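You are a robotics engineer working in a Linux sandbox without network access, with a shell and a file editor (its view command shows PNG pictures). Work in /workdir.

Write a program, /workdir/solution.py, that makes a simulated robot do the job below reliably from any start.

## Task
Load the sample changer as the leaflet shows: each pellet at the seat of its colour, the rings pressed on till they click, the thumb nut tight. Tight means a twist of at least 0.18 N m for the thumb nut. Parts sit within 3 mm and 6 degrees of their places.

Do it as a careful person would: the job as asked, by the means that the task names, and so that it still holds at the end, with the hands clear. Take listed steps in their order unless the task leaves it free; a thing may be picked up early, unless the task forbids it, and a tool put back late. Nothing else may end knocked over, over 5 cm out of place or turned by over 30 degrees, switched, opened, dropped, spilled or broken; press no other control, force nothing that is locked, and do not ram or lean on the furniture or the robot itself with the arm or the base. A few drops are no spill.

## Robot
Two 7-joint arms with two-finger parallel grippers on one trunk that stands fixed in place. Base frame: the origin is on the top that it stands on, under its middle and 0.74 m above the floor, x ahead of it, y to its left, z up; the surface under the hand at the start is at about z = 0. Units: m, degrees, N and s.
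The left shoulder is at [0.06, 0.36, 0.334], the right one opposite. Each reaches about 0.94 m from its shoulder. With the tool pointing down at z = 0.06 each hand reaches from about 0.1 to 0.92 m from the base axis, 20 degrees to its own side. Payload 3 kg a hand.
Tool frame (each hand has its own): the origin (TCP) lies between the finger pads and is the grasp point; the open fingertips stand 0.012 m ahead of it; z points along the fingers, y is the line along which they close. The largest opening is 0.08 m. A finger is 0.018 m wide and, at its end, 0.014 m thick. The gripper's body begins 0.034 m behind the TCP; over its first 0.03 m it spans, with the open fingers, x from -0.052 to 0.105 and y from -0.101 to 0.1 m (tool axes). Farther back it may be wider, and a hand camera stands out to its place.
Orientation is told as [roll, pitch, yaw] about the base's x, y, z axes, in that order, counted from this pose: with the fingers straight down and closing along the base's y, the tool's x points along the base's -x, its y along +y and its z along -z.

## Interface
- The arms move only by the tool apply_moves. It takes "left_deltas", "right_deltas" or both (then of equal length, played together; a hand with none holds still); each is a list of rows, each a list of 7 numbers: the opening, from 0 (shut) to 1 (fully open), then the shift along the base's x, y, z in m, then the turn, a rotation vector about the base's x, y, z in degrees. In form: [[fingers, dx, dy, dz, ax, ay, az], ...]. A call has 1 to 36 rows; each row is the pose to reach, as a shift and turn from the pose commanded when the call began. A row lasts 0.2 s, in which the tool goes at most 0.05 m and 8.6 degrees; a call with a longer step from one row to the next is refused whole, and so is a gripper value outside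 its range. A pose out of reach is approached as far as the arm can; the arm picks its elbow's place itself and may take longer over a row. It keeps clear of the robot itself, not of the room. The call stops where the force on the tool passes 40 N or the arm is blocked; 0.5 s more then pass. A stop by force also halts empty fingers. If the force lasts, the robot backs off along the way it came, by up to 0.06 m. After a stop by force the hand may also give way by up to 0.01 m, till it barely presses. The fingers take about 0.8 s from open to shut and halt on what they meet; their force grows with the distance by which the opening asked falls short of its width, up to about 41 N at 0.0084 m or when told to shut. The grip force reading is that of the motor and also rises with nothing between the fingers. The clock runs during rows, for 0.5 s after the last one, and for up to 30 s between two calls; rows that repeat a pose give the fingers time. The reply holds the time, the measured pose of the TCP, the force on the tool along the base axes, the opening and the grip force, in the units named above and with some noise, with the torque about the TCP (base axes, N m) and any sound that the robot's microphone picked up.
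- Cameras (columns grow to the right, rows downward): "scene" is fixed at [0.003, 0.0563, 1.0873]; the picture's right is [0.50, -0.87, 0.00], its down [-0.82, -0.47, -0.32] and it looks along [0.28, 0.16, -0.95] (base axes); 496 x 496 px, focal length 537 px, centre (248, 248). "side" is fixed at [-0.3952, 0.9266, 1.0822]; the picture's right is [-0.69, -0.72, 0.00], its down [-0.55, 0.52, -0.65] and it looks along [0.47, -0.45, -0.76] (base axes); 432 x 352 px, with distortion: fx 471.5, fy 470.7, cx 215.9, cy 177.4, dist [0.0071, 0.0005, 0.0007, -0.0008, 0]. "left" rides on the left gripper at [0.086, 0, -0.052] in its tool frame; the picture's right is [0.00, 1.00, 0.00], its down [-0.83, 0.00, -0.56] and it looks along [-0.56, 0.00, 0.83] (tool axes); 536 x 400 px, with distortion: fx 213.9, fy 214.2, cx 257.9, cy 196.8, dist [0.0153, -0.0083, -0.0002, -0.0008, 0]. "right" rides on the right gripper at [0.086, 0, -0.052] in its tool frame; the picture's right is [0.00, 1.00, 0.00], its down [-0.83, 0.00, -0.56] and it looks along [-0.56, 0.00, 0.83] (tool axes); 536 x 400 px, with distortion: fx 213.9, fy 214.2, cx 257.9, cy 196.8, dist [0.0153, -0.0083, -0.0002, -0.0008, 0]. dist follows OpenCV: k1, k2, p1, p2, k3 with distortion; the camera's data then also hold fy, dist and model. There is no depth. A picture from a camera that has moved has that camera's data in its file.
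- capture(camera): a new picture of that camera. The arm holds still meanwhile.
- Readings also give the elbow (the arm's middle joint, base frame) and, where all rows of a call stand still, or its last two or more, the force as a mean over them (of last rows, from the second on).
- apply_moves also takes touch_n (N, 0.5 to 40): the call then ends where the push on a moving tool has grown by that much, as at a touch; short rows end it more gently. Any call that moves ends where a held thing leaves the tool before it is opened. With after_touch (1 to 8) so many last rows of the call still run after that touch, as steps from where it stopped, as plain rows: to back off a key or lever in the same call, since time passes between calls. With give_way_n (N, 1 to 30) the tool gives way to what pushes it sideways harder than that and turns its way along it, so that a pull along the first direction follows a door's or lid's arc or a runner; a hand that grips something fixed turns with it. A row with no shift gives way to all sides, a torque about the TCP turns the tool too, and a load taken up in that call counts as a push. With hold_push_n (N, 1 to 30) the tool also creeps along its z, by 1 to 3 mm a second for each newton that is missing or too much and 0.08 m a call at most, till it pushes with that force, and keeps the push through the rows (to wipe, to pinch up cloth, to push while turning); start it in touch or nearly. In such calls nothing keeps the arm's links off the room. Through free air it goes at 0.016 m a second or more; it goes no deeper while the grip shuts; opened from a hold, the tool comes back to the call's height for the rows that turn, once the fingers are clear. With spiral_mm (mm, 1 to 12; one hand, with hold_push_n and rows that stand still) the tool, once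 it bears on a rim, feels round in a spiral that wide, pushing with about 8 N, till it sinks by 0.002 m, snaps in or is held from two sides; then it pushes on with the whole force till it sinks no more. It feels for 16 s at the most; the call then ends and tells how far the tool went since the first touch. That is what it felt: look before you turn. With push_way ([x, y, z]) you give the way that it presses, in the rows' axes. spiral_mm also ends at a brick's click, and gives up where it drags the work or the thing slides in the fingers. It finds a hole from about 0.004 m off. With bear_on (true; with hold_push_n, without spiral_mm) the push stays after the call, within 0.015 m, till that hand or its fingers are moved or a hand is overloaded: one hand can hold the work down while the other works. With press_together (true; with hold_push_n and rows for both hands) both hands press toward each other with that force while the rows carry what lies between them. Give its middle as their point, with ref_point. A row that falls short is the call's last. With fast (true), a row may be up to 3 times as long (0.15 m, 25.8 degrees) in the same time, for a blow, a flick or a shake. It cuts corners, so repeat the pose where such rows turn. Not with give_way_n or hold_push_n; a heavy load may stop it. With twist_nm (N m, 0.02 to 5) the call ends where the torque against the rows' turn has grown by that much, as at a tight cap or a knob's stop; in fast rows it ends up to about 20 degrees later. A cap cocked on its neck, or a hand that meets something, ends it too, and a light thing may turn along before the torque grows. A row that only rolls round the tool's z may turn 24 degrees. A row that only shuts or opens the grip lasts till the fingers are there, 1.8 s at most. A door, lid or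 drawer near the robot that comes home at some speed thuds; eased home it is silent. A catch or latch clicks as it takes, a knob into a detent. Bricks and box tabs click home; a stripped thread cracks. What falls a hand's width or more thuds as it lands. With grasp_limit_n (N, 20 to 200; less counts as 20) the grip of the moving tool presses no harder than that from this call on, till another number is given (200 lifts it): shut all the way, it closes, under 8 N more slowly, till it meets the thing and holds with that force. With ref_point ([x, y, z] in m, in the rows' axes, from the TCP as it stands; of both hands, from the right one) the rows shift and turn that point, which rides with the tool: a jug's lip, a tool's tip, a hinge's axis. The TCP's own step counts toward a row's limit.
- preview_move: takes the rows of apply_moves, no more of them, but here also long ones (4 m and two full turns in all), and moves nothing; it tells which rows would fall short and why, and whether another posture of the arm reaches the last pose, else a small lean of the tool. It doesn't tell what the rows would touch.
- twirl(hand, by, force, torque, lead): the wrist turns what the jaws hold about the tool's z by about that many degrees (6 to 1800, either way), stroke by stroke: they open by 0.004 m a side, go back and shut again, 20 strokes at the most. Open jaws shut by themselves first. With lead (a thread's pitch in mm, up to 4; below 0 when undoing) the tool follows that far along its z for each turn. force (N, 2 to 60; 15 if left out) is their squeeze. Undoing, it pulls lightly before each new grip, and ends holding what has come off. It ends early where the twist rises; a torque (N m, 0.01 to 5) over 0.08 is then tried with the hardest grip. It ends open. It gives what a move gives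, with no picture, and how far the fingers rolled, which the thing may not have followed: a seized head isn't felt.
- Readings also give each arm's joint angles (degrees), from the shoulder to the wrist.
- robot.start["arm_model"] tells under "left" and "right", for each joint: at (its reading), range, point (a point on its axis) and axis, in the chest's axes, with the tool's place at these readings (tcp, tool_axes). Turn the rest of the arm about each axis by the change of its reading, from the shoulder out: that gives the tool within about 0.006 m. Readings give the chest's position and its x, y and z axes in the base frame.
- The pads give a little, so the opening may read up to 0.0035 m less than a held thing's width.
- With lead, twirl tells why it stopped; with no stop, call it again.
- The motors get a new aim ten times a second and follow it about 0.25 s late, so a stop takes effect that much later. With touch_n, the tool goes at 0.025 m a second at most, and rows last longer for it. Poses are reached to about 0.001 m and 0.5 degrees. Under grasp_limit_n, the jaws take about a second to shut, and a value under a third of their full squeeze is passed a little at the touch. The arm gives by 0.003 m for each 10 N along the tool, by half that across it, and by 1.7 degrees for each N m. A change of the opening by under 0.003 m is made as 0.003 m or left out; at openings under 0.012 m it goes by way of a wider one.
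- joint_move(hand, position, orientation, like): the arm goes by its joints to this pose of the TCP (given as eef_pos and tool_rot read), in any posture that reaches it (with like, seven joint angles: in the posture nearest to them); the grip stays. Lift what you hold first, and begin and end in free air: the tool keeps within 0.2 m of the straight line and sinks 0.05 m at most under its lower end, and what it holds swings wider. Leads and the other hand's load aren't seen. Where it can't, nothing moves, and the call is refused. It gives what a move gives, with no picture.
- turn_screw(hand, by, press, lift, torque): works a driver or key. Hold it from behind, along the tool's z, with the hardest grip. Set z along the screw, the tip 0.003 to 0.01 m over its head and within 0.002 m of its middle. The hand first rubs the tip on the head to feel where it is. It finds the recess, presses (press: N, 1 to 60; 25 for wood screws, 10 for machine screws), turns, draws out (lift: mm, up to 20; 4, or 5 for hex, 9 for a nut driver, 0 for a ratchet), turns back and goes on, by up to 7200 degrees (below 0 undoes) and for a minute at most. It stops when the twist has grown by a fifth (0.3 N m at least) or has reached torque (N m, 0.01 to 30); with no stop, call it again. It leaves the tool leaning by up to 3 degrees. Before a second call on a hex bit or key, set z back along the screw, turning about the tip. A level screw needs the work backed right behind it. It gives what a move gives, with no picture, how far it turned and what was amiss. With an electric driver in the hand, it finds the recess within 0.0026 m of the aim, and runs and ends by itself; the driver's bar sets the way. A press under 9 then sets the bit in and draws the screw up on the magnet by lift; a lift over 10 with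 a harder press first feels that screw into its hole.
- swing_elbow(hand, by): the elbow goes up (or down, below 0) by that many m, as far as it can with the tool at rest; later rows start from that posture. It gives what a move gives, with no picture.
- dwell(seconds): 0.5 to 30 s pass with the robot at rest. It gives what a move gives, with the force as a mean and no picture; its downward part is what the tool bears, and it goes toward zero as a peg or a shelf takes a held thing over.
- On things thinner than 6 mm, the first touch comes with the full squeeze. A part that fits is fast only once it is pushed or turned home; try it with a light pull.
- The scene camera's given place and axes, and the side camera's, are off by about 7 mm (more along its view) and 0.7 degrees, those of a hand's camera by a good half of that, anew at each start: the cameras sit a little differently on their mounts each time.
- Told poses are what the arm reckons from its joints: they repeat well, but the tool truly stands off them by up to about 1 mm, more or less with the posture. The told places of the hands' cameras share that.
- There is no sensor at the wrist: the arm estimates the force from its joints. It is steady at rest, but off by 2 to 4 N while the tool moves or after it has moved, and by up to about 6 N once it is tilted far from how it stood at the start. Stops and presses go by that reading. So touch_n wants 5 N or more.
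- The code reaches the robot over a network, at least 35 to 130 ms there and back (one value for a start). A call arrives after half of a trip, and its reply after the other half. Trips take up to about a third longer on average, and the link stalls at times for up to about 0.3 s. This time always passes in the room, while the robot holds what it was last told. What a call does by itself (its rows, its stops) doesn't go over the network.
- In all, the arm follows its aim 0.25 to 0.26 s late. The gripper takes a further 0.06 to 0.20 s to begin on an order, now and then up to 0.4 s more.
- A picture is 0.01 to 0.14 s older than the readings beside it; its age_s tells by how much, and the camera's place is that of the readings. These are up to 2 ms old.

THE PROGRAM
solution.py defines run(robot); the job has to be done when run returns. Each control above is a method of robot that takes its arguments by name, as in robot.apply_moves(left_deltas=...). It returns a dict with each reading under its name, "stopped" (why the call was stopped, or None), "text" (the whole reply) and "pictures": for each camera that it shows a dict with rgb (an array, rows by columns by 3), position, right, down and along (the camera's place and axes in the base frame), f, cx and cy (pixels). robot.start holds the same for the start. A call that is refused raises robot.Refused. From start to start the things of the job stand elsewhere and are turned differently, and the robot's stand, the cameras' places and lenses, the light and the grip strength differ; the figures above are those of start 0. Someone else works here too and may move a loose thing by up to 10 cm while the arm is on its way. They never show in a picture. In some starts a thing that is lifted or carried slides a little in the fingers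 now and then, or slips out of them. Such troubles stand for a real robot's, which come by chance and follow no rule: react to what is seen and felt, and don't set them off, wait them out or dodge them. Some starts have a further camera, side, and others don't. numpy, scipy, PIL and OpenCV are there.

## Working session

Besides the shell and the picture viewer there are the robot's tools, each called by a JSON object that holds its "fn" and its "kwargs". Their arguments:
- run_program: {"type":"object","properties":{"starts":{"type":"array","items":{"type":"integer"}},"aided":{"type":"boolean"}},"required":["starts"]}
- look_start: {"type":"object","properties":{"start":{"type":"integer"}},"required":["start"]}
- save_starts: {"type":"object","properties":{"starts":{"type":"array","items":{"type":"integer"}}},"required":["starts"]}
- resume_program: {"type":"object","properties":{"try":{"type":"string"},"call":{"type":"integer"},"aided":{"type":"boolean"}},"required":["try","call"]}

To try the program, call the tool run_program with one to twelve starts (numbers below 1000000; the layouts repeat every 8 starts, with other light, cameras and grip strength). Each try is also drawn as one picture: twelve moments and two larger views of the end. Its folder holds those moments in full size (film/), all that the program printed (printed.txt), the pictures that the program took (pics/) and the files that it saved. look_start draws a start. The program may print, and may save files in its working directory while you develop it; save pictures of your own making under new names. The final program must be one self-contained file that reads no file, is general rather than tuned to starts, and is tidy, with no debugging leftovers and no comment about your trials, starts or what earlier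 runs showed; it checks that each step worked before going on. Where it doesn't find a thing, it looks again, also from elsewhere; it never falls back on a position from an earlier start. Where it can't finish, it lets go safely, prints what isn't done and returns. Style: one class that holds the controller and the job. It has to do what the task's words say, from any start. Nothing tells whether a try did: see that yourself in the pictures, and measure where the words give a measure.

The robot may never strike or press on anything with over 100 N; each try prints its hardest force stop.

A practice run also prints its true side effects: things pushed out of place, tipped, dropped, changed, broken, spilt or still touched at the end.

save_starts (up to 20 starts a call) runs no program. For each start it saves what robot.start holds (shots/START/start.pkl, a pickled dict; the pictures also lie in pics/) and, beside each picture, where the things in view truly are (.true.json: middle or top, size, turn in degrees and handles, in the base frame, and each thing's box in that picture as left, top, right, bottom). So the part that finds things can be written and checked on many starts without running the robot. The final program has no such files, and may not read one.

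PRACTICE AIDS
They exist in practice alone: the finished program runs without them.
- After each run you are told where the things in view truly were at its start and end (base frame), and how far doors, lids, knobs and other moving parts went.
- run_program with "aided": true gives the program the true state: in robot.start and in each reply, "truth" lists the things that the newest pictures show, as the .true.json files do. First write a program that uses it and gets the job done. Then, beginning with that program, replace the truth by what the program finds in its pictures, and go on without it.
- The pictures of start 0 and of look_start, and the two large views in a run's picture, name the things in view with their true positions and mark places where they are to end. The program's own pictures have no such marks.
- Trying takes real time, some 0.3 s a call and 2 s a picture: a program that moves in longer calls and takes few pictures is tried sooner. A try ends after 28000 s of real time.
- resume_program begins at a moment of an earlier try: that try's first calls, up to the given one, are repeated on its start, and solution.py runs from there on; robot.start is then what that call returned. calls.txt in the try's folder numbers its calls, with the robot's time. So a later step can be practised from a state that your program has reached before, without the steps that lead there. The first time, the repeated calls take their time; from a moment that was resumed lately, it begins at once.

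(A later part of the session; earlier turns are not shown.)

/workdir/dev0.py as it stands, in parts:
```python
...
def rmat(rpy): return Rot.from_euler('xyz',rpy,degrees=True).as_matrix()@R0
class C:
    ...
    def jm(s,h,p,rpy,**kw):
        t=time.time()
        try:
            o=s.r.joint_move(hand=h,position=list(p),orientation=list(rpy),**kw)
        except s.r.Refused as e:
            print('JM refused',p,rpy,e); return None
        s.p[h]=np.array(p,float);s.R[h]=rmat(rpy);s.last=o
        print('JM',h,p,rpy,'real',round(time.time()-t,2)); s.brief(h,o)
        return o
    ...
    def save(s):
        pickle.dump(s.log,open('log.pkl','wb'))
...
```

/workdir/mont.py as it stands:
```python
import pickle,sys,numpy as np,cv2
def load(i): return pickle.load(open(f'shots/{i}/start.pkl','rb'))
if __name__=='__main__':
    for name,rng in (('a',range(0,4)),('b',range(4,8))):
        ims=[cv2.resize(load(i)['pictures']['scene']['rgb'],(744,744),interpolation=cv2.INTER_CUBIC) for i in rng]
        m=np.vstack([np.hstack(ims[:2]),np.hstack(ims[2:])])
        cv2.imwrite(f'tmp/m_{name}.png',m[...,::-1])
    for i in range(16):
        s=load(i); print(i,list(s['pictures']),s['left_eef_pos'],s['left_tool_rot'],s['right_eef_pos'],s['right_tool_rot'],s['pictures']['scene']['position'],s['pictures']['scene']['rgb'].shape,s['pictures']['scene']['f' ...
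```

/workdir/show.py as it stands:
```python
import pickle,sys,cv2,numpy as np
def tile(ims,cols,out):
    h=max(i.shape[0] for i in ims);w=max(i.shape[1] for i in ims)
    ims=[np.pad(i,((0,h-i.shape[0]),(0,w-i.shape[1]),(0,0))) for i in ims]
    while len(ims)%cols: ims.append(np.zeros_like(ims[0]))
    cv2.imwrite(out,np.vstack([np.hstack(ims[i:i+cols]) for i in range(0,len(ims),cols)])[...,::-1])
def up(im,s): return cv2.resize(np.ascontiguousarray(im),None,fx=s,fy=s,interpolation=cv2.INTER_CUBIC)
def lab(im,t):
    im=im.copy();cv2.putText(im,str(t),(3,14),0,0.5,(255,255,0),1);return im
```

View /workdir/tmp/a.png

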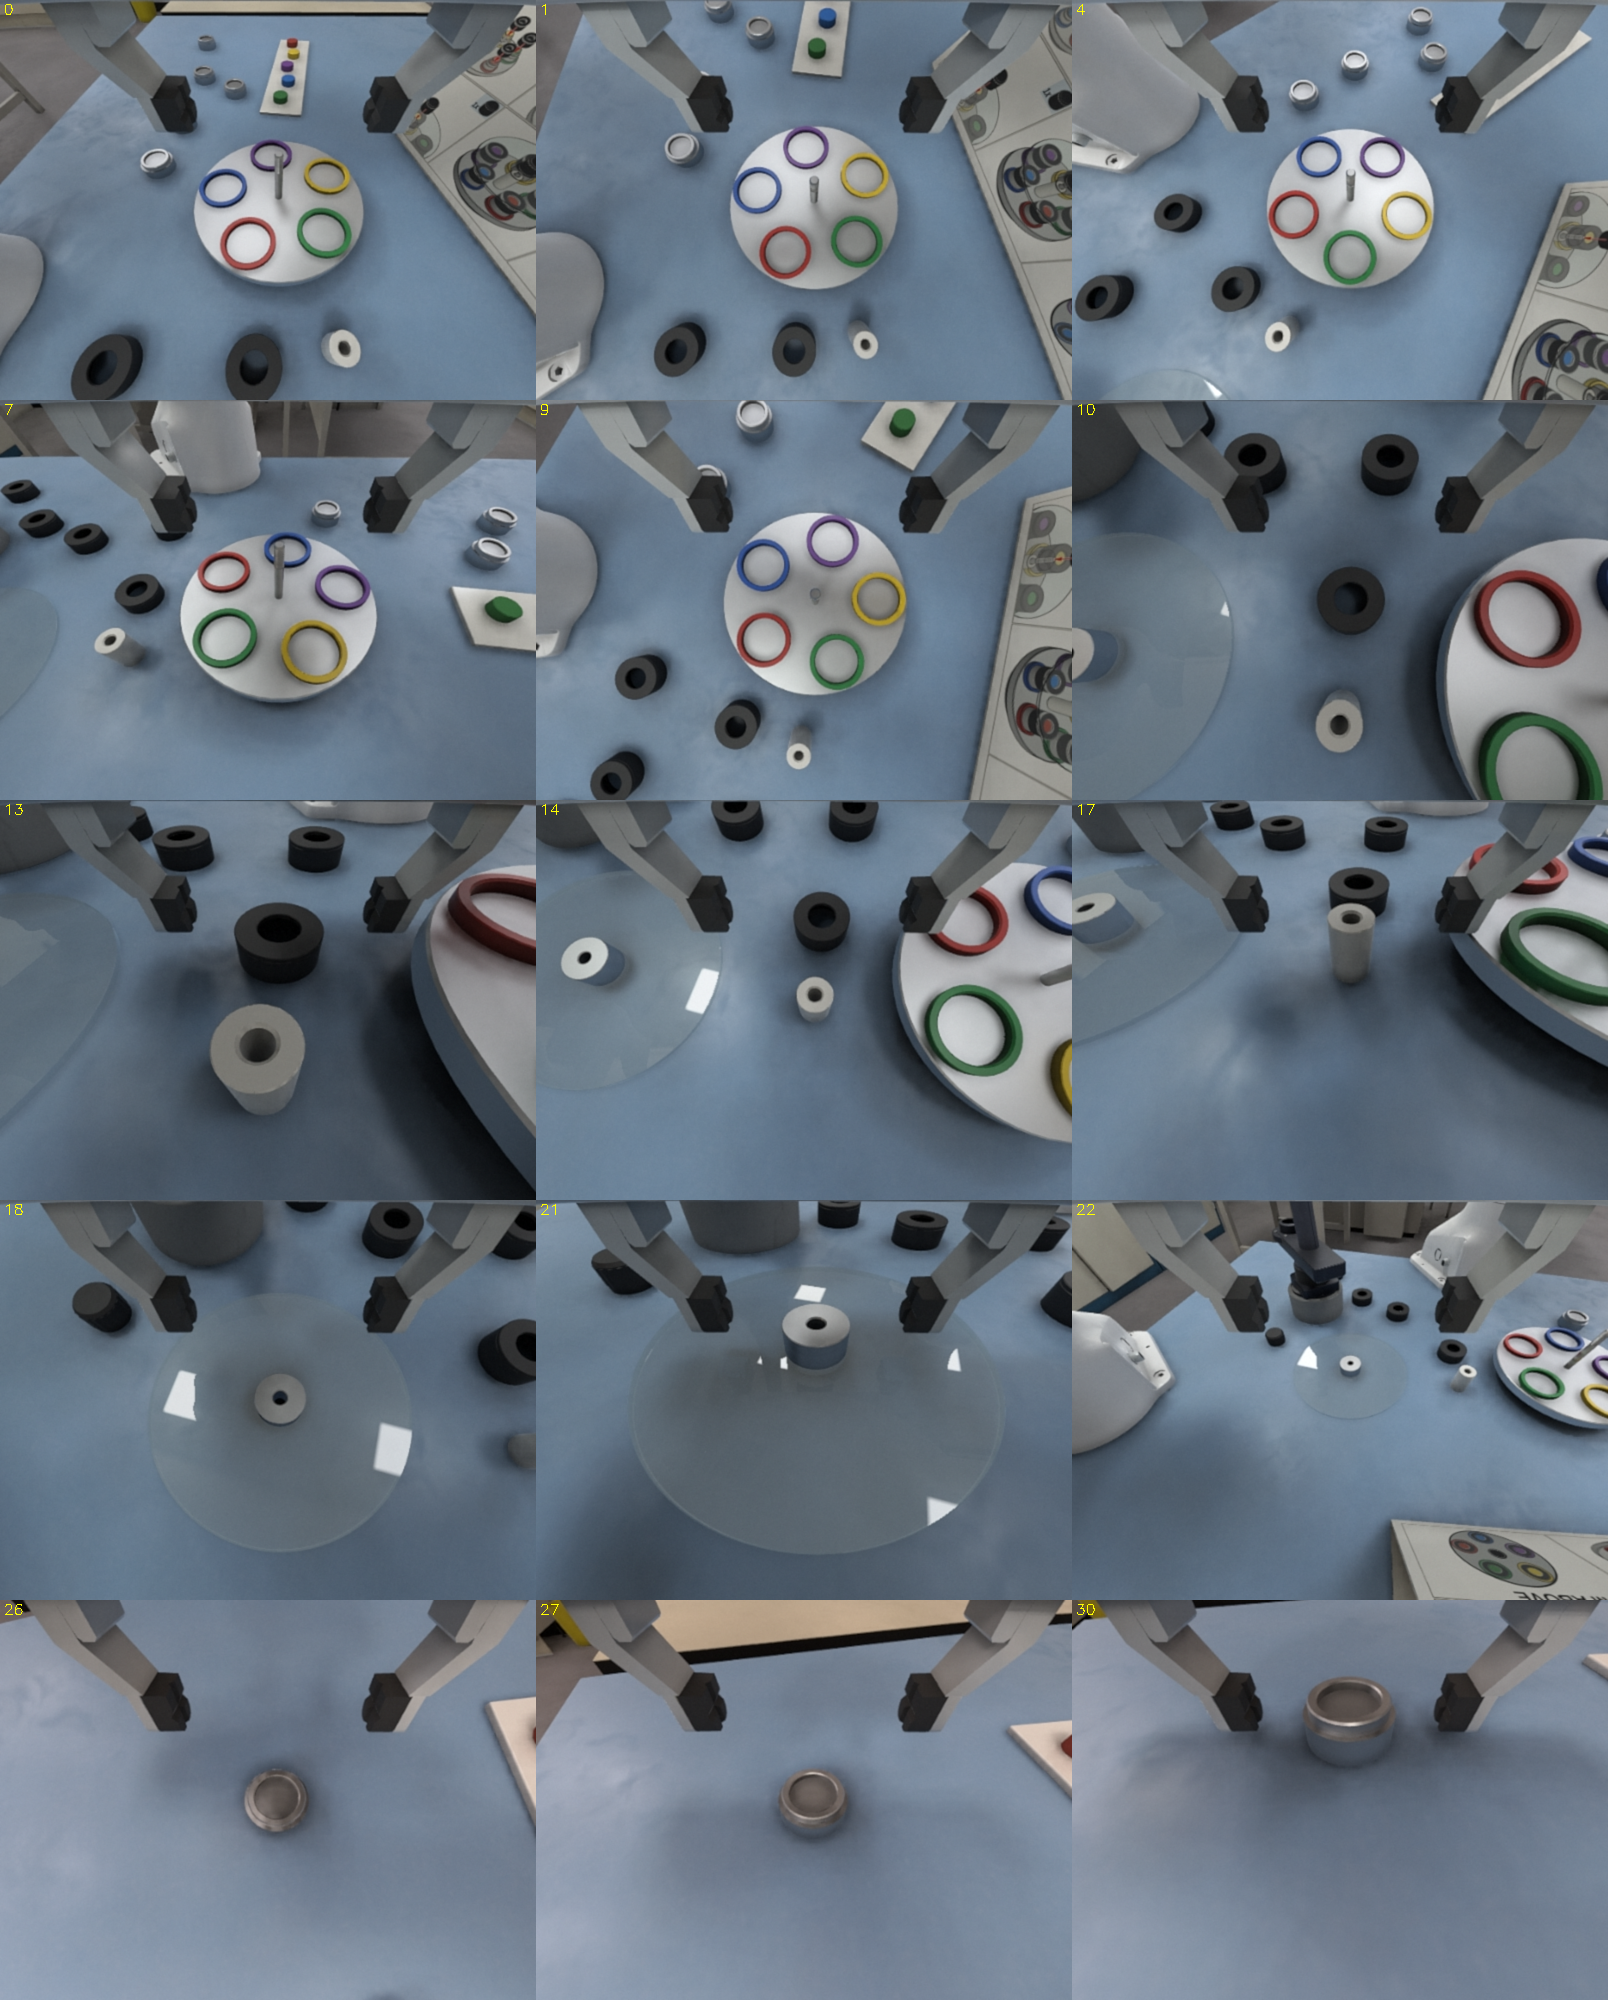

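View /workdir/tmp/b.png

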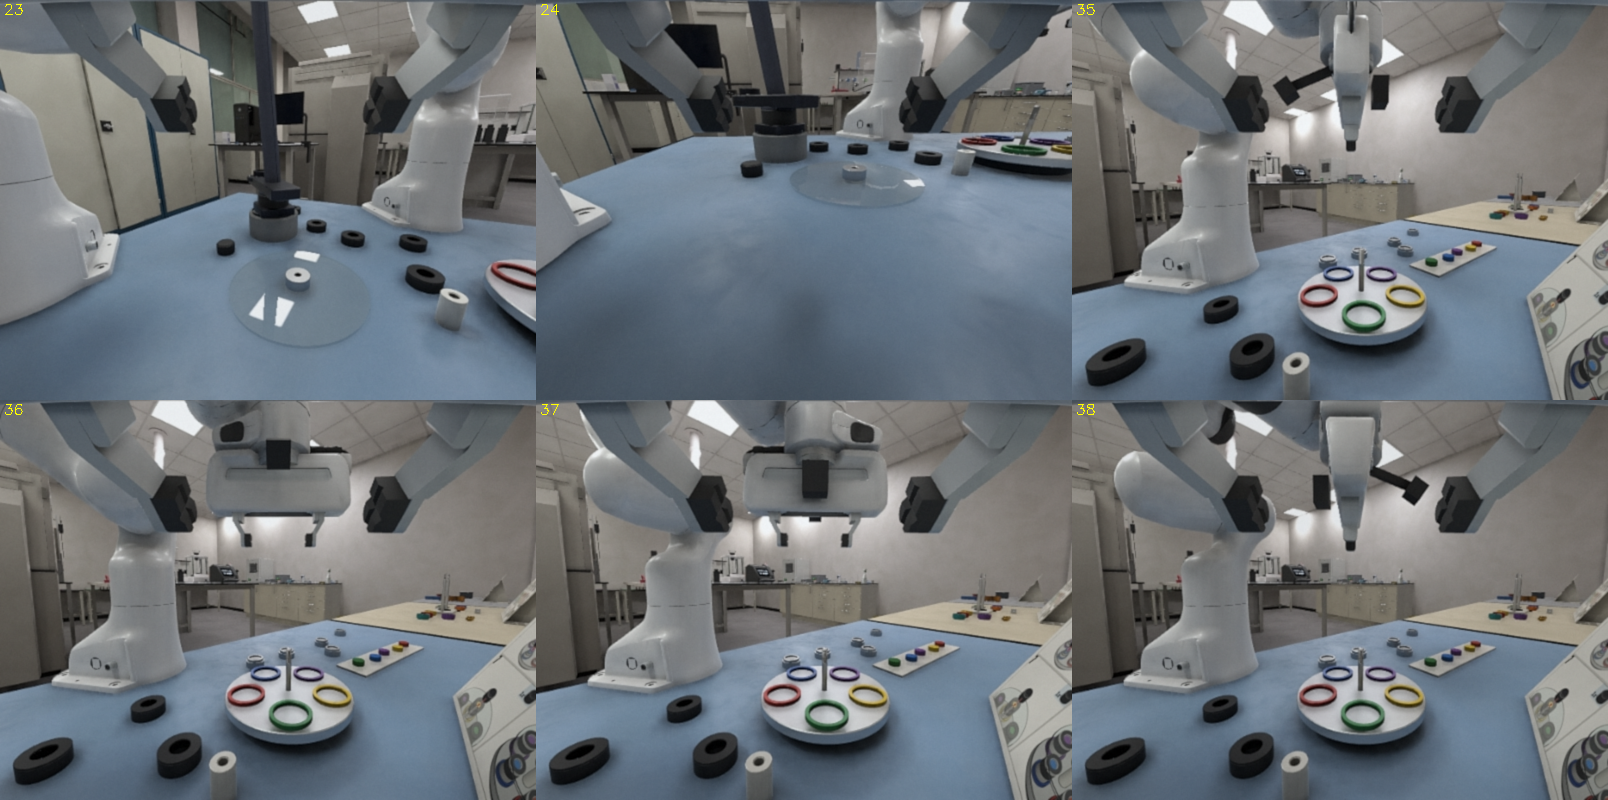

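```bash
cd /workdir; python3 -c "
from show import *
L=pickle.load(open('runs/004_start2/log.pkl','rb'))
def cr(i,x,y,w=130,h=130,s=4,g=1.0):
    im=L[i]['pic']['rgb'][::-1,::-1][max(0,y-h//2):y+h//2,max(0,x-w//2):x+w//2]
    im=(255*(im/255.)**g).astype(np.uint8)
    return lab(up(im,s),i)
tile([cr(30,278,120),cr(29,278,160),cr(26,276,200),cr(13,278,140,g=0.6),cr(13,258,255),cr(21,280,135),cr(18,102,105,g=0.6),cr(7,278,180),cr(10,455,220)],3,'tmp/a.png')
tile([cr(35,278,80,180,160),cr(36,278,80,180,160),lab(up(L[34]['pic']['rgb'][::-1,::-1][0:160,188:368],4),34),lab(up(L[32]['pic']['rgb'][::-1,::-1][0:160,188:368],4),32)],2,'tmp/b.png')
"
```

```text
(no output)
```

View /workdir/tmp/a.png

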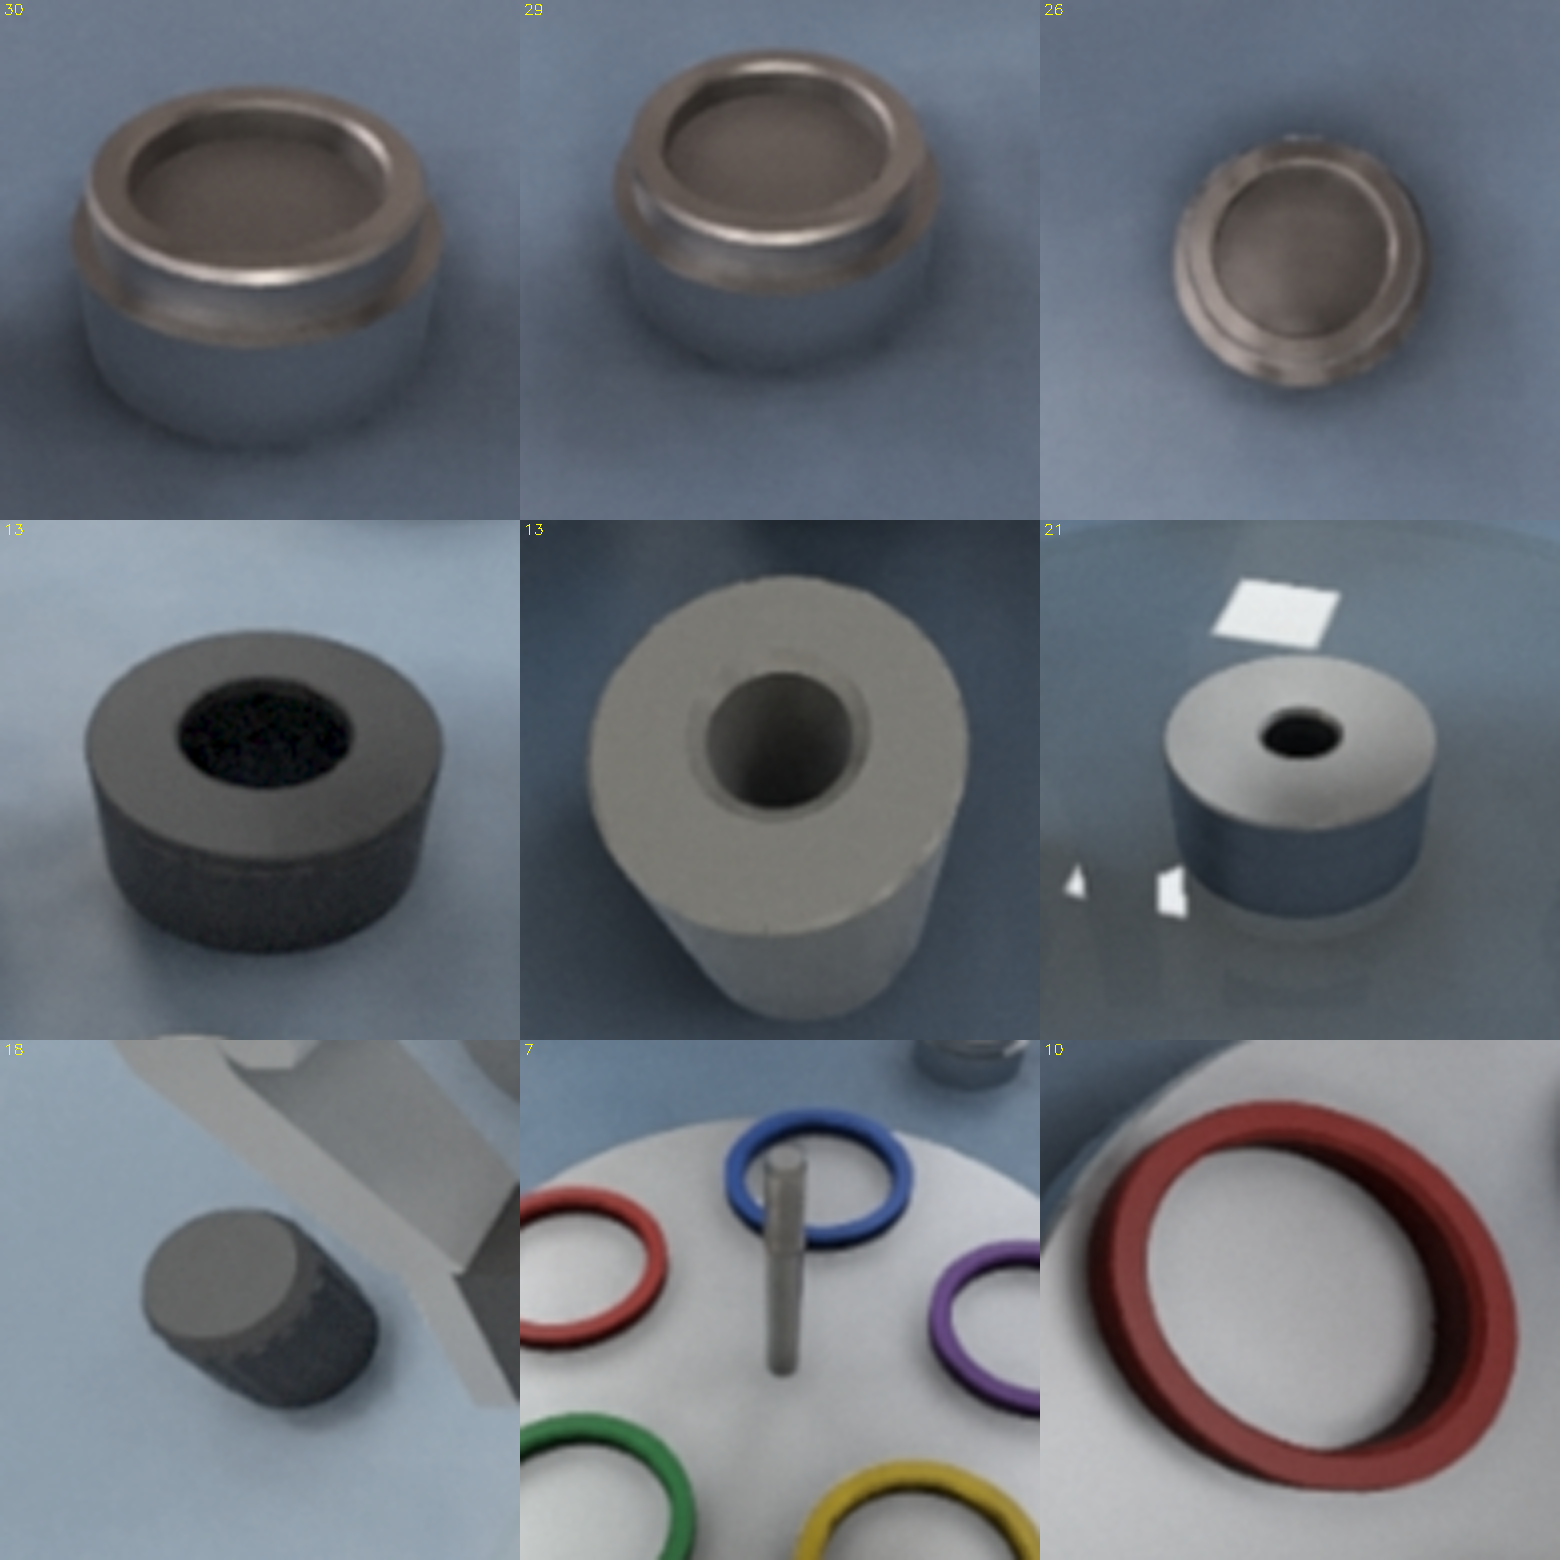

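View /workdir/tmp/b.png

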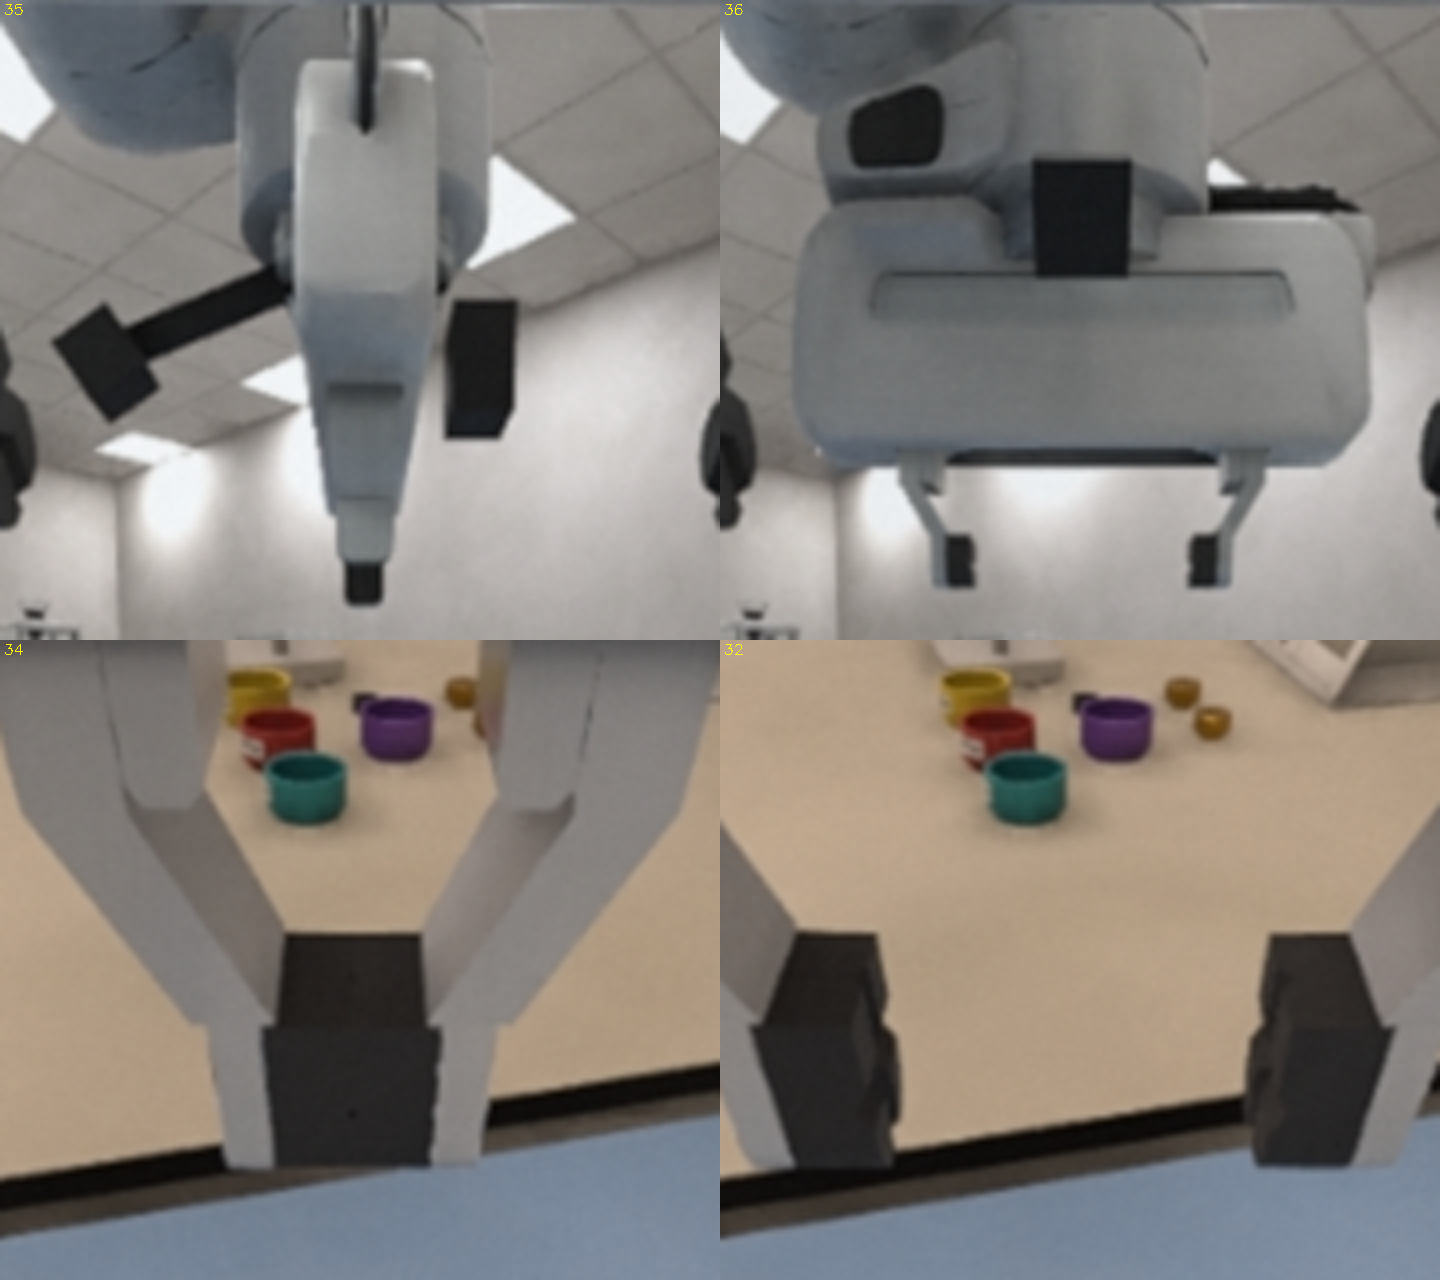

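```bash
cd /workdir; cat > off.py <<'E'
import numpy as np,cv2,pickle
from scipy.spatial.transform import Rotation as Rot
from scipy.optimize import least_squares
from scipy.ndimage import map_coordinates
from show import *
def cam(pic,cal=np.zeros(6)):
    R=np.array([pic['right'],pic['down'],pic['along']]).T
    u,_,vt=np.linalg.svd(R);R=u@vt
    return R@Rot.from_rotvec(cal[3:6]).as_matrix(), pic['position']+R@cal[:3]
def proj(pic,P,cal=np.zeros(6)):
    R,t=cam(pic,cal)
    X=(P-t)@R; x=X[...,0]/X[...,2];y=X[...,1]/X[...,2]
    k1,k2,p1,p2,k3=pic.get('dist',np.zeros(5));r2=x*x+y*y;g=1+k1*r2+k2*r2*r2+k3*r2**3
    xd=x*g+2*p1*x*y+p2*(r2+2*x*x);yd=y*g+p1*(r2+2*y*y)+2*p2*x*y
    s=1+(cal[6] if len(cal)>6 else 0)
    return np.stack([xd*pic['f']*s+pic['cx']-.5,yd*pic.get('fy',pic['f'])*s+pic['cy']-.5],-1)
def back(pic,uv,z,cal=np.zeros(6)):
    R,t=cam(pic,cal)
    K=np.array([[pic['f'],0,pic['cx']-.5],[0,pic.get('fy',pic['f']),pic['cy']-.5],[0,0,1]])
    n=cv2.undistortPoints(np.array(uv,float).reshape(-1,1,2),K,pic.get('dist',np.zeros(5))).reshape(-1,2)
    d=np.c_[n,np.ones(len(n))]@R.T
    return t+d*((z-t[2])/d[:,2])[:,None]
def circ(c,r,z,a): return np.stack([c[0]+r*np.cos(a),c[1]+r*np.sin(a),z+0*a],-1)
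def edge(img,uv,n,w,sign=0):
    s=np.arange(-w-1,w+1.01,.25)
    Q=uv[:,None]+n[:,None]*s[None,:,None]
    if img.ndim==2: img=img[...,None]
    pr=np.stack([map_coordinates(img[...,k],[Q[...,1],Q[...,0]],order=1,mode='nearest') for k in range(img.shape[2])],-1)
    d=pr[:,8:]-pr[:,:-8]
    g=np.linalg.norm(d,axis=-1) if sign==0 else d[...,0]*sign
    s=s[4:-4];i=np.clip(g.argmax(1),2,len(s)-3);k=np.arange(len(i))
    a,b,c=g[k,i-2],g[k,i],g[k,i+2]
    o=np.clip(.5*(a-c)/np.minimum(a-2*b+c,-1e-6),-1,1)*.5
    return uv+n*(s[i]+o)[:,None],b
E
cat > ba.py <<'E'
from off import *
L=pickle.load(open('runs/004_start2/log.pkl','rb'))
V=[l['pic'] for l in L[:11]]+[L[14]['pic'],L[35]['pic']]
p=V[9]
px=np.array([[296,141],[342,198],[300,261],[228,238],[227,164]]);px=np.array([535,399])-px
S=back(p,px,0.033);print(S, S.mean(0), np.linalg.norm(S-S.mean(0),axis=1), np.degrees(np.arctan2(*(S-S.mean(0))[:,1::-1].T)))
c=S.mean(0);a0=np.arctan2(*(S[0]-c)[1::-1])
# cal6 f, cx,cy,yaw,Rs,ri,ro,zs,zp,Rp
x=np.array([0,0,0,0,0,0,0,c[0],c[1],a0,0.062,0.021,0.026,0.033,0.027,0.09])
A=np.linspace(0,2*np.pi,48,endpoint=False)
def model(x,pic):
    c=x[7:9];out=[];t=pic['position']
    for k in range(5):
        s=c+x[10]*np.array([np.cos(x[9]-k*2*np.pi/5),np.sin(x[9]-k*2*np.pi/5)])
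        for r,inner in((x[11],1),(x[12],0)):
            out.append((s,r,inner))
    P=[];Pn=[];sg=[]
    for s,r,inner in out:
        Q=circ(s,r,0,A);facing=((t[:2]-Q[:,:2])*np.c_[np.cos(A),np.sin(A)]).sum(1)>0
        z=np.where(facing==bool(inner),x[13],x[14])
        P.append(circ(s,r,z,A));Pn.append(circ(s,r,z,A+.01));sg.append(np.full(len(A),1 if inner else -1))
    return np.vstack(P),np.vstack(Pn),np.concatenate(sg)
for it,w in enumerate((5,4,3,2,1.5,1.5)):
    obs=[]
    for pic in V:
        im=pic['rgb'].astype(np.float32)
        m=im.min(2)
        P,Pn,sg=model(x,pic);uv=proj(pic,P,x[:7]);tn=proj(pic,Pn,x[:7])-uv;tn/=np.linalg.norm(tn,axis=1)[:,None]
        n=np.c_[-tn[:,1],tn[:,0]]*sg[:,None]
        e,g=edge(m,uv,n,w,1)
        ok=(g>15)&(uv[:,0]>5)&(uv[:,0]<530)&(uv[:,1]>5)&(uv[:,1]<(265 if pic is not V[7] else 265))
        obs.append((pic,e,n,ok))
    def res(x):
        return np.concatenate([((proj(pic,model(x,pic)[0],x[:7])-e)*n).sum(1)[ok] for pic,e,n,ok in obs]+[[x[6]*1e5]])
    r=least_squares(res,x,loss='soft_l1',f_scale=.3,x_scale=1e-3);x=r.x
    print(w,len(r.fun),np.median(abs(r.fun)).round(3),(x*1000).round(2))
np.save('tmp/calR.npy',x)
ims=[]
for pic,e,n,ok in obs:
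    rr=((proj(pic,model(x,pic)[0],x[:7])-e)*n).sum(1)[ok];print(ok.sum(),np.median(abs(rr)).round(2),end='; ')
E
python3 ba.py
```

```text
[[0.38342641 0.27335893 0.033     ]
 [0.40549252 0.205057   0.033     ]
 [0.34629523 0.16291631 0.033     ]
 [0.28917371 0.20671529 0.033     ]
 [0.31173526 0.27500943 0.033     ]] [0.34722463 0.22461139 0.033     ] [0.06071978 0.06146154 0.06170208 0.06074685 0.06163974] [  53.40100723  -18.55147324  -90.86305746 -162.86636678  125.15250162]
5 3797 0.458 [ 1.0000e-02 -2.9200e+00 -3.3400e+00 -8.1500e+00  9.3000e-01 -2.0600e+00
  0.0000e+00  3.4666e+02  2.2369e+02  9.3463e+02  6.2850e+01  2.5610e+01
  2.1750e+01  3.0300e+01  2.9170e+01  9.0000e+01]
4 5445 0.211 [ 4.9000e-01 -1.8700e+00  5.0000e-02  2.5000e-01 -2.9000e-01 -3.7700e+00
  0.0000e+00  3.4621e+02  2.2294e+02  9.3725e+02  6.1380e+01  2.5640e+01
  2.0190e+01  3.0430e+01  3.3440e+01  9.0000e+01]
3 5475 0.177 [ 8.1000e-01 -1.4900e+00  6.7000e-01  9.8000e-01 -1.6100e+00 -3.9200e+00
  0.0000e+00  3.4620e+02  2.2295e+02  9.3700e+02  6.1050e+01  2.5480e+01
  2.0220e+01  3.0580e+01  3.4670e+01  9.0000e+01]
2 5481 0.172 [ 6.4000e-01 -1.4500e+00  8.3000e-01  1.0400e+00 -9.1000e-01 -3.8700e+00
  0.0000e+00  3.4620e+02  2.2295e+02  9.3714e+02  6.0990e+01  2.5470e+01
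  2.0240e+01  3.0540e+01  3.4860e+01  9.0000e+01]
1.5 5477 0.171 [ 6.5000e-01 -1.4500e+00  8.2000e-01  1.0500e+00 -9.5000e-01 -3.9000e+00
  0.0000e+00  3.4620e+02  2.2296e+02  9.3717e+02  6.1000e+01  2.5470e+01
  2.0240e+01  3.0540e+01  3.4870e+01  9.0000e+01]
1.5 5477 0.171 [ 6.5000e-01 -1.4500e+00  8.2000e-01  1.0500e+00 -9.6000e-01 -3.8900e+00
  0.0000e+00  3.4620e+02  2.2295e+02  9.3717e+02  6.0990e+01  2.5470e+01
  2.0240e+01  3.0540e+01  3.4870e+01  9.0000e+01]
475 0.15; 458 0.16; 473 0.14; 480 0.12; 480 0.12; 469 0.13; 470 0.19; 467 0.17; 480 0.23; 442 0.19; 162 0.35; 142 0.3; 478 0.36; 
```

```bash
cd /workdir; cat > dims.py <<'E'
from off import *
L=pickle.load(open('runs/004_start2/log.pkl','rb'))
calR=np.load('tmp/calR.npy')[:6]
A=np.linspace(0,2*np.pi,60,endpoint=False)
def fit(name,views,c,circles,cal,fixz=None,ws=(3,2,1.5,1.2,1.2),free=False):
    x=np.array([*c]+[v for r,z,m in circles for v in (r,z)]+([0,0,0] if free else []))
    def cl(x): return cal+np.r_[x[-3:],0,0,0] if free else cal
    def model(x,pic):
        P=[];Pn=[];ok=[]
        for k,(r,z,m) in enumerate(circles):
            r,z=x[2+2*k],x[3+2*k];Q=circ(x[:2],r,z,A)
            d=pic['position'][:2]-Q[:,:2];f=(d*np.c_[np.cos(A),np.sin(A)]).sum(1)/np.linalg.norm(d,axis=1)
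            P.append(Q);Pn.append(circ(x[:2],r,z,A+.01));ok.append({'all':f>-2,'near':f>0.15,'far':f<-0.3}[m])
        return np.vstack(P),np.vstack(Pn),np.concatenate(ok)
    for w in ws:
        obs=[]
        for i in views:
            pic=L[i]['pic'];im=pic['rgb'].astype(np.float32)
            P,Pn,ok=model(x,pic);uv=proj(pic,P,cl(x));tn=proj(pic,Pn,cl(x))-uv;tn/=np.linalg.norm(tn,axis=1)[:,None]
            n=np.c_[-tn[:,1],tn[:,0]];e,g=edge(im,uv,n,w);obs.append((pic,e,n,ok&(g>8)&(uv[:,1]>3)))
        def res(x): return np.concatenate([((proj(pic,model(x,pic)[0],cl(x))-e)*n).sum(1)[ok] for pic,e,n,ok in obs]+([[(x[3]-fixz)*1e4]] if fixz else []))
        r=least_squares(res,x,loss='soft_l1',f_scale=.2,x_scale=1e-3);x=r.x
    print(name,np.median(abs(r.fun)).round(2),(x*1000).round(2))
    ims=[]
    for pic,e,n,ok in obs[-3:]:
        uv=proj(pic,model(x,pic)[0],cl(x));u0,v0=(uv.mean(0)-[55,55]).astype(int).clip(0)
        im=up(pic['rgb'][v0:v0+110,u0:u0+110],4)
        for q in uv[model(x,pic)[2]]: cv2.circle(im,tuple(((q-[u0,v0]+.5)*4-.5).round().astype(int)),1,(255,0,0),-1)
        ims.append(im[::-1,::-1])
    return ims
ims=[]
fit('ring',[10,11,12,13],(0.229,0.133),[(0.021,0.017,'all'),(0.0105,0.017,'all'),(0.021,0,'near')],calR)
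fit('spacer',[14,15,16,17,13],(0.284,0.095),[(0.011,0.034,'all'),(0.0045,0.033,'all')],calR)
fit('hub',[18,19,20,21],(0.177,-0.028),[(0.015,0.018,'all'),(0.0045,0.018,'all')],calR)
fit('plate',[0,1,2,3,4,9],(0.3462,0.223),[(0.09,0.03,'far')],calR)
p=L[18]['pic'];c=back(p,[[535-97,399-97]],0.018,calR)[0];print(c)
fit('nut',[18,19,22],c[:2],[(0.014,0.018,'all'),(0.015,0,'near')],calR)
ims+=fit('cup',[26,27,28,29,30],(0.548,0.665),[(0.0175,0.02,'far'),(0.0137,0.0195,'all'),(0.02,0.013,'near'),(0.02,0.0,'near'),(0.0135,0.015,'far')],np.zeros(6),fixz=0.02,free=True)
tile(ims,3,'tmp/a.png')
E
python3 dims.py
```

```text
ring 0.19 [2.2958e+02 1.3257e+02 2.1000e+01 1.6170e+01 1.0480e+01 1.6200e+01
 2.1120e+01 1.1000e-01]
spacer 0.26 [284.56  94.66  10.81  34.34   4.21  33.55]
hub 0.18 [177.95 -27.83  15.72  18.12   4.49  18.15]
plate 0.15 [346.2  222.95  89.35  29.7 ]
[ 0.05262572 -0.10106128  0.018     ]
nut 0.21 [  51.53 -104.25   13.12   18.28   14.77   -0.45]
cup 0.59 [1026.74 -176.71   15.26   20.     13.95   18.47   19.65   16.9    19.71
    1.2    14.3    16.02 -969.58   -4.2     3.66]
```

View /workdir/tmp/a.png

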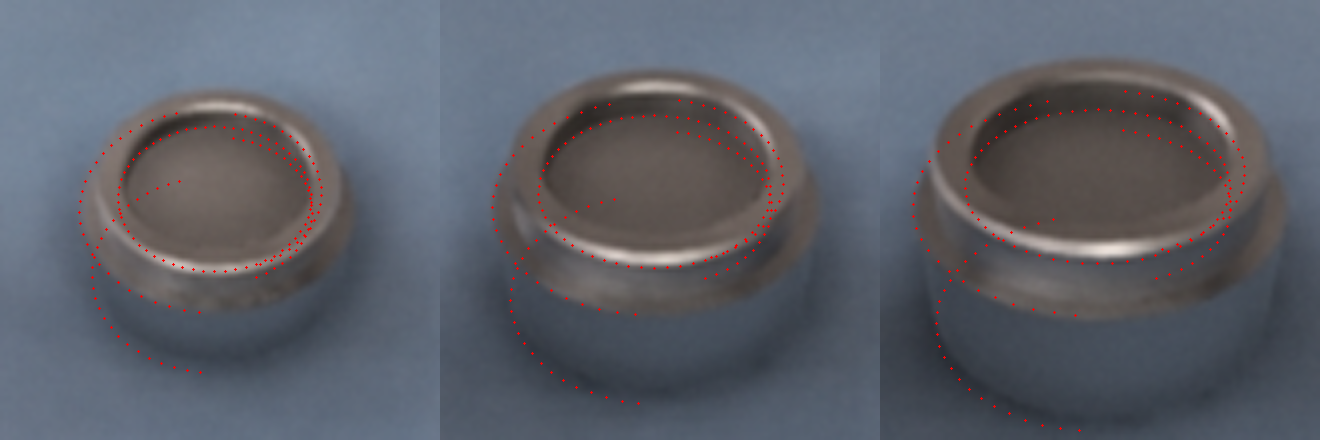

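```bash
cd /workdir; cat > chk.py <<'E'
from off import *
from mont import load
from dev0 import rmat
ims=[]
for i in range(16):
    s=load(i)
    for h in('left','right'):
        p=s['pictures'][h];R=rmat(s[h+'_tool_rot'])
        Rc=R.T@np.array([p['right'],p['down'],p['along']]).T
        print(i,h,((R.T@(p['position']-s[h+'_eef_pos']))*1000).round(1),Rc[:,2].round(4),Rc[:,0].round(4),p['f'],p['cx'],p['cy'],p['dist'][:2]) if i<8 else 0
        if i<8: ims.append(lab(up(p['rgb'][240:330,130:400],2.9),f'{i}{h}'))
tile(ims[:12],2,'tmp/a.png')
E
python3 chk.py
```

```text
0 left [ 86.   -0.7 -53.4] [-0.5621  0.0014  0.8271] [ 6.0e-04  1.0e+00 -1.3e-03] 213.9 257.9 196.8 [ 0.0153 -0.0083]
0 right [ 87.7   0.1 -51.5] [-5.620e-01  2.000e-04  8.271e-01] [3.e-04 1.e+00 0.e+00] 213.9 257.9 196.8 [ 0.0153 -0.0083]
1 left [ 87.   -0.4 -53. ] [-0.5636  0.0016  0.826 ] [ 3.0e-04  1.0e+00 -1.8e-03] 213.9 257.9 196.8 [ 0.0153 -0.0083]
1 right [ 86.5   1.1 -52.3] [-0.5631  0.0018  0.8263] [ 4.0e-04  1.0e+00 -1.9e-03] 213.9 257.9 196.8 [ 0.0153 -0.0083]
2 left [ 86.6   0.3 -53.2] [-0.5635 -0.0015  0.8261] [-8.0e-04  1.0e+00  1.2e-03] 213.9 257.9 196.8 [ 0.0153 -0.0083]
2 right [ 85.6  -0.3 -51.7] [-0.5637 -0.0022  0.826 ] [-0.0013  1.      0.0018] 213.9 257.9 196.8 [ 0.0153 -0.0083]
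3 left [ 86.7  -0.4 -52.9] [-0.5624 -0.0013  0.8268] [-1.3e-03  1.0e+00  7.0e-04] 213.9 257.9 196.8 [ 0.0153 -0.0083]
3 right [ 86.9   1.1 -51.7] [-0.563  -0.0016  0.8264] [-1.6e-03  1.0e+00  7.0e-04] 213.9 257.9 196.8 [ 0.0153 -0.0083]
4 left [ 85.9  -0.2 -53. ] [-5.635e-01  5.000e-04  8.261e-01] [-4.e-04  1.e+00 -1.e-03] 213.9 257.9 196.8 [ 0.0153 -0.0083]
4 right [ 87.1  -0.6 -51.9] [-5.629e-01  7.000e-04  8.266e-01] [ 5.e-04  1.e+00 -5.e-04] 213.9 257.9 196.8 [ 0.0153 -0.0083]
5 left [ 86.8  -0.3 -53. ] [-0.5629  0.0014  0.8265] [ 4.0e-04  1.0e+00 -1.5e-03] 213.9 257.9 196.8 [ 0.0153 -0.0083]
5 right [ 86.8   1.1 -51.8] [-0.5635  0.0014  0.8261] [ 3.0e-04  1.0e+00 -1.5e-03] 213.9 257.9 196.8 [ 0.0153 -0.0083]
6 left [ 86.1  -0.4 -52.9] [-5.621e-01 -8.000e-04  8.270e-01] [-9.e-04  1.e+00  3.e-04] 213.9 257.9 196.8 [ 0.0153 -0.0083]
6 right [ 87.5  -0.2 -51.8] [-5.627e-01 -8.000e-04  8.266e-01] [-1.3e-03  1.0e+00  1.0e-04] 213.9 257.9 196.8 [ 0.0153 -0.0083]
7 left [ 86.6  -0.1 -52.8] [-5.627e-01 -7.000e-04  8.267e-01] [6.0e-04 1.0e+00 1.3e-03] 213.9 257.9 196.8 [ 0.0153 -0.0083]
7 right [ 85.7   0.9 -52.2] [-0.563  -0.0015  0.8264] [-7.0e-04  1.0e+00  1.4e-03] 213.9 257.9 196.8 [ 0.0153 -0.0083]
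```

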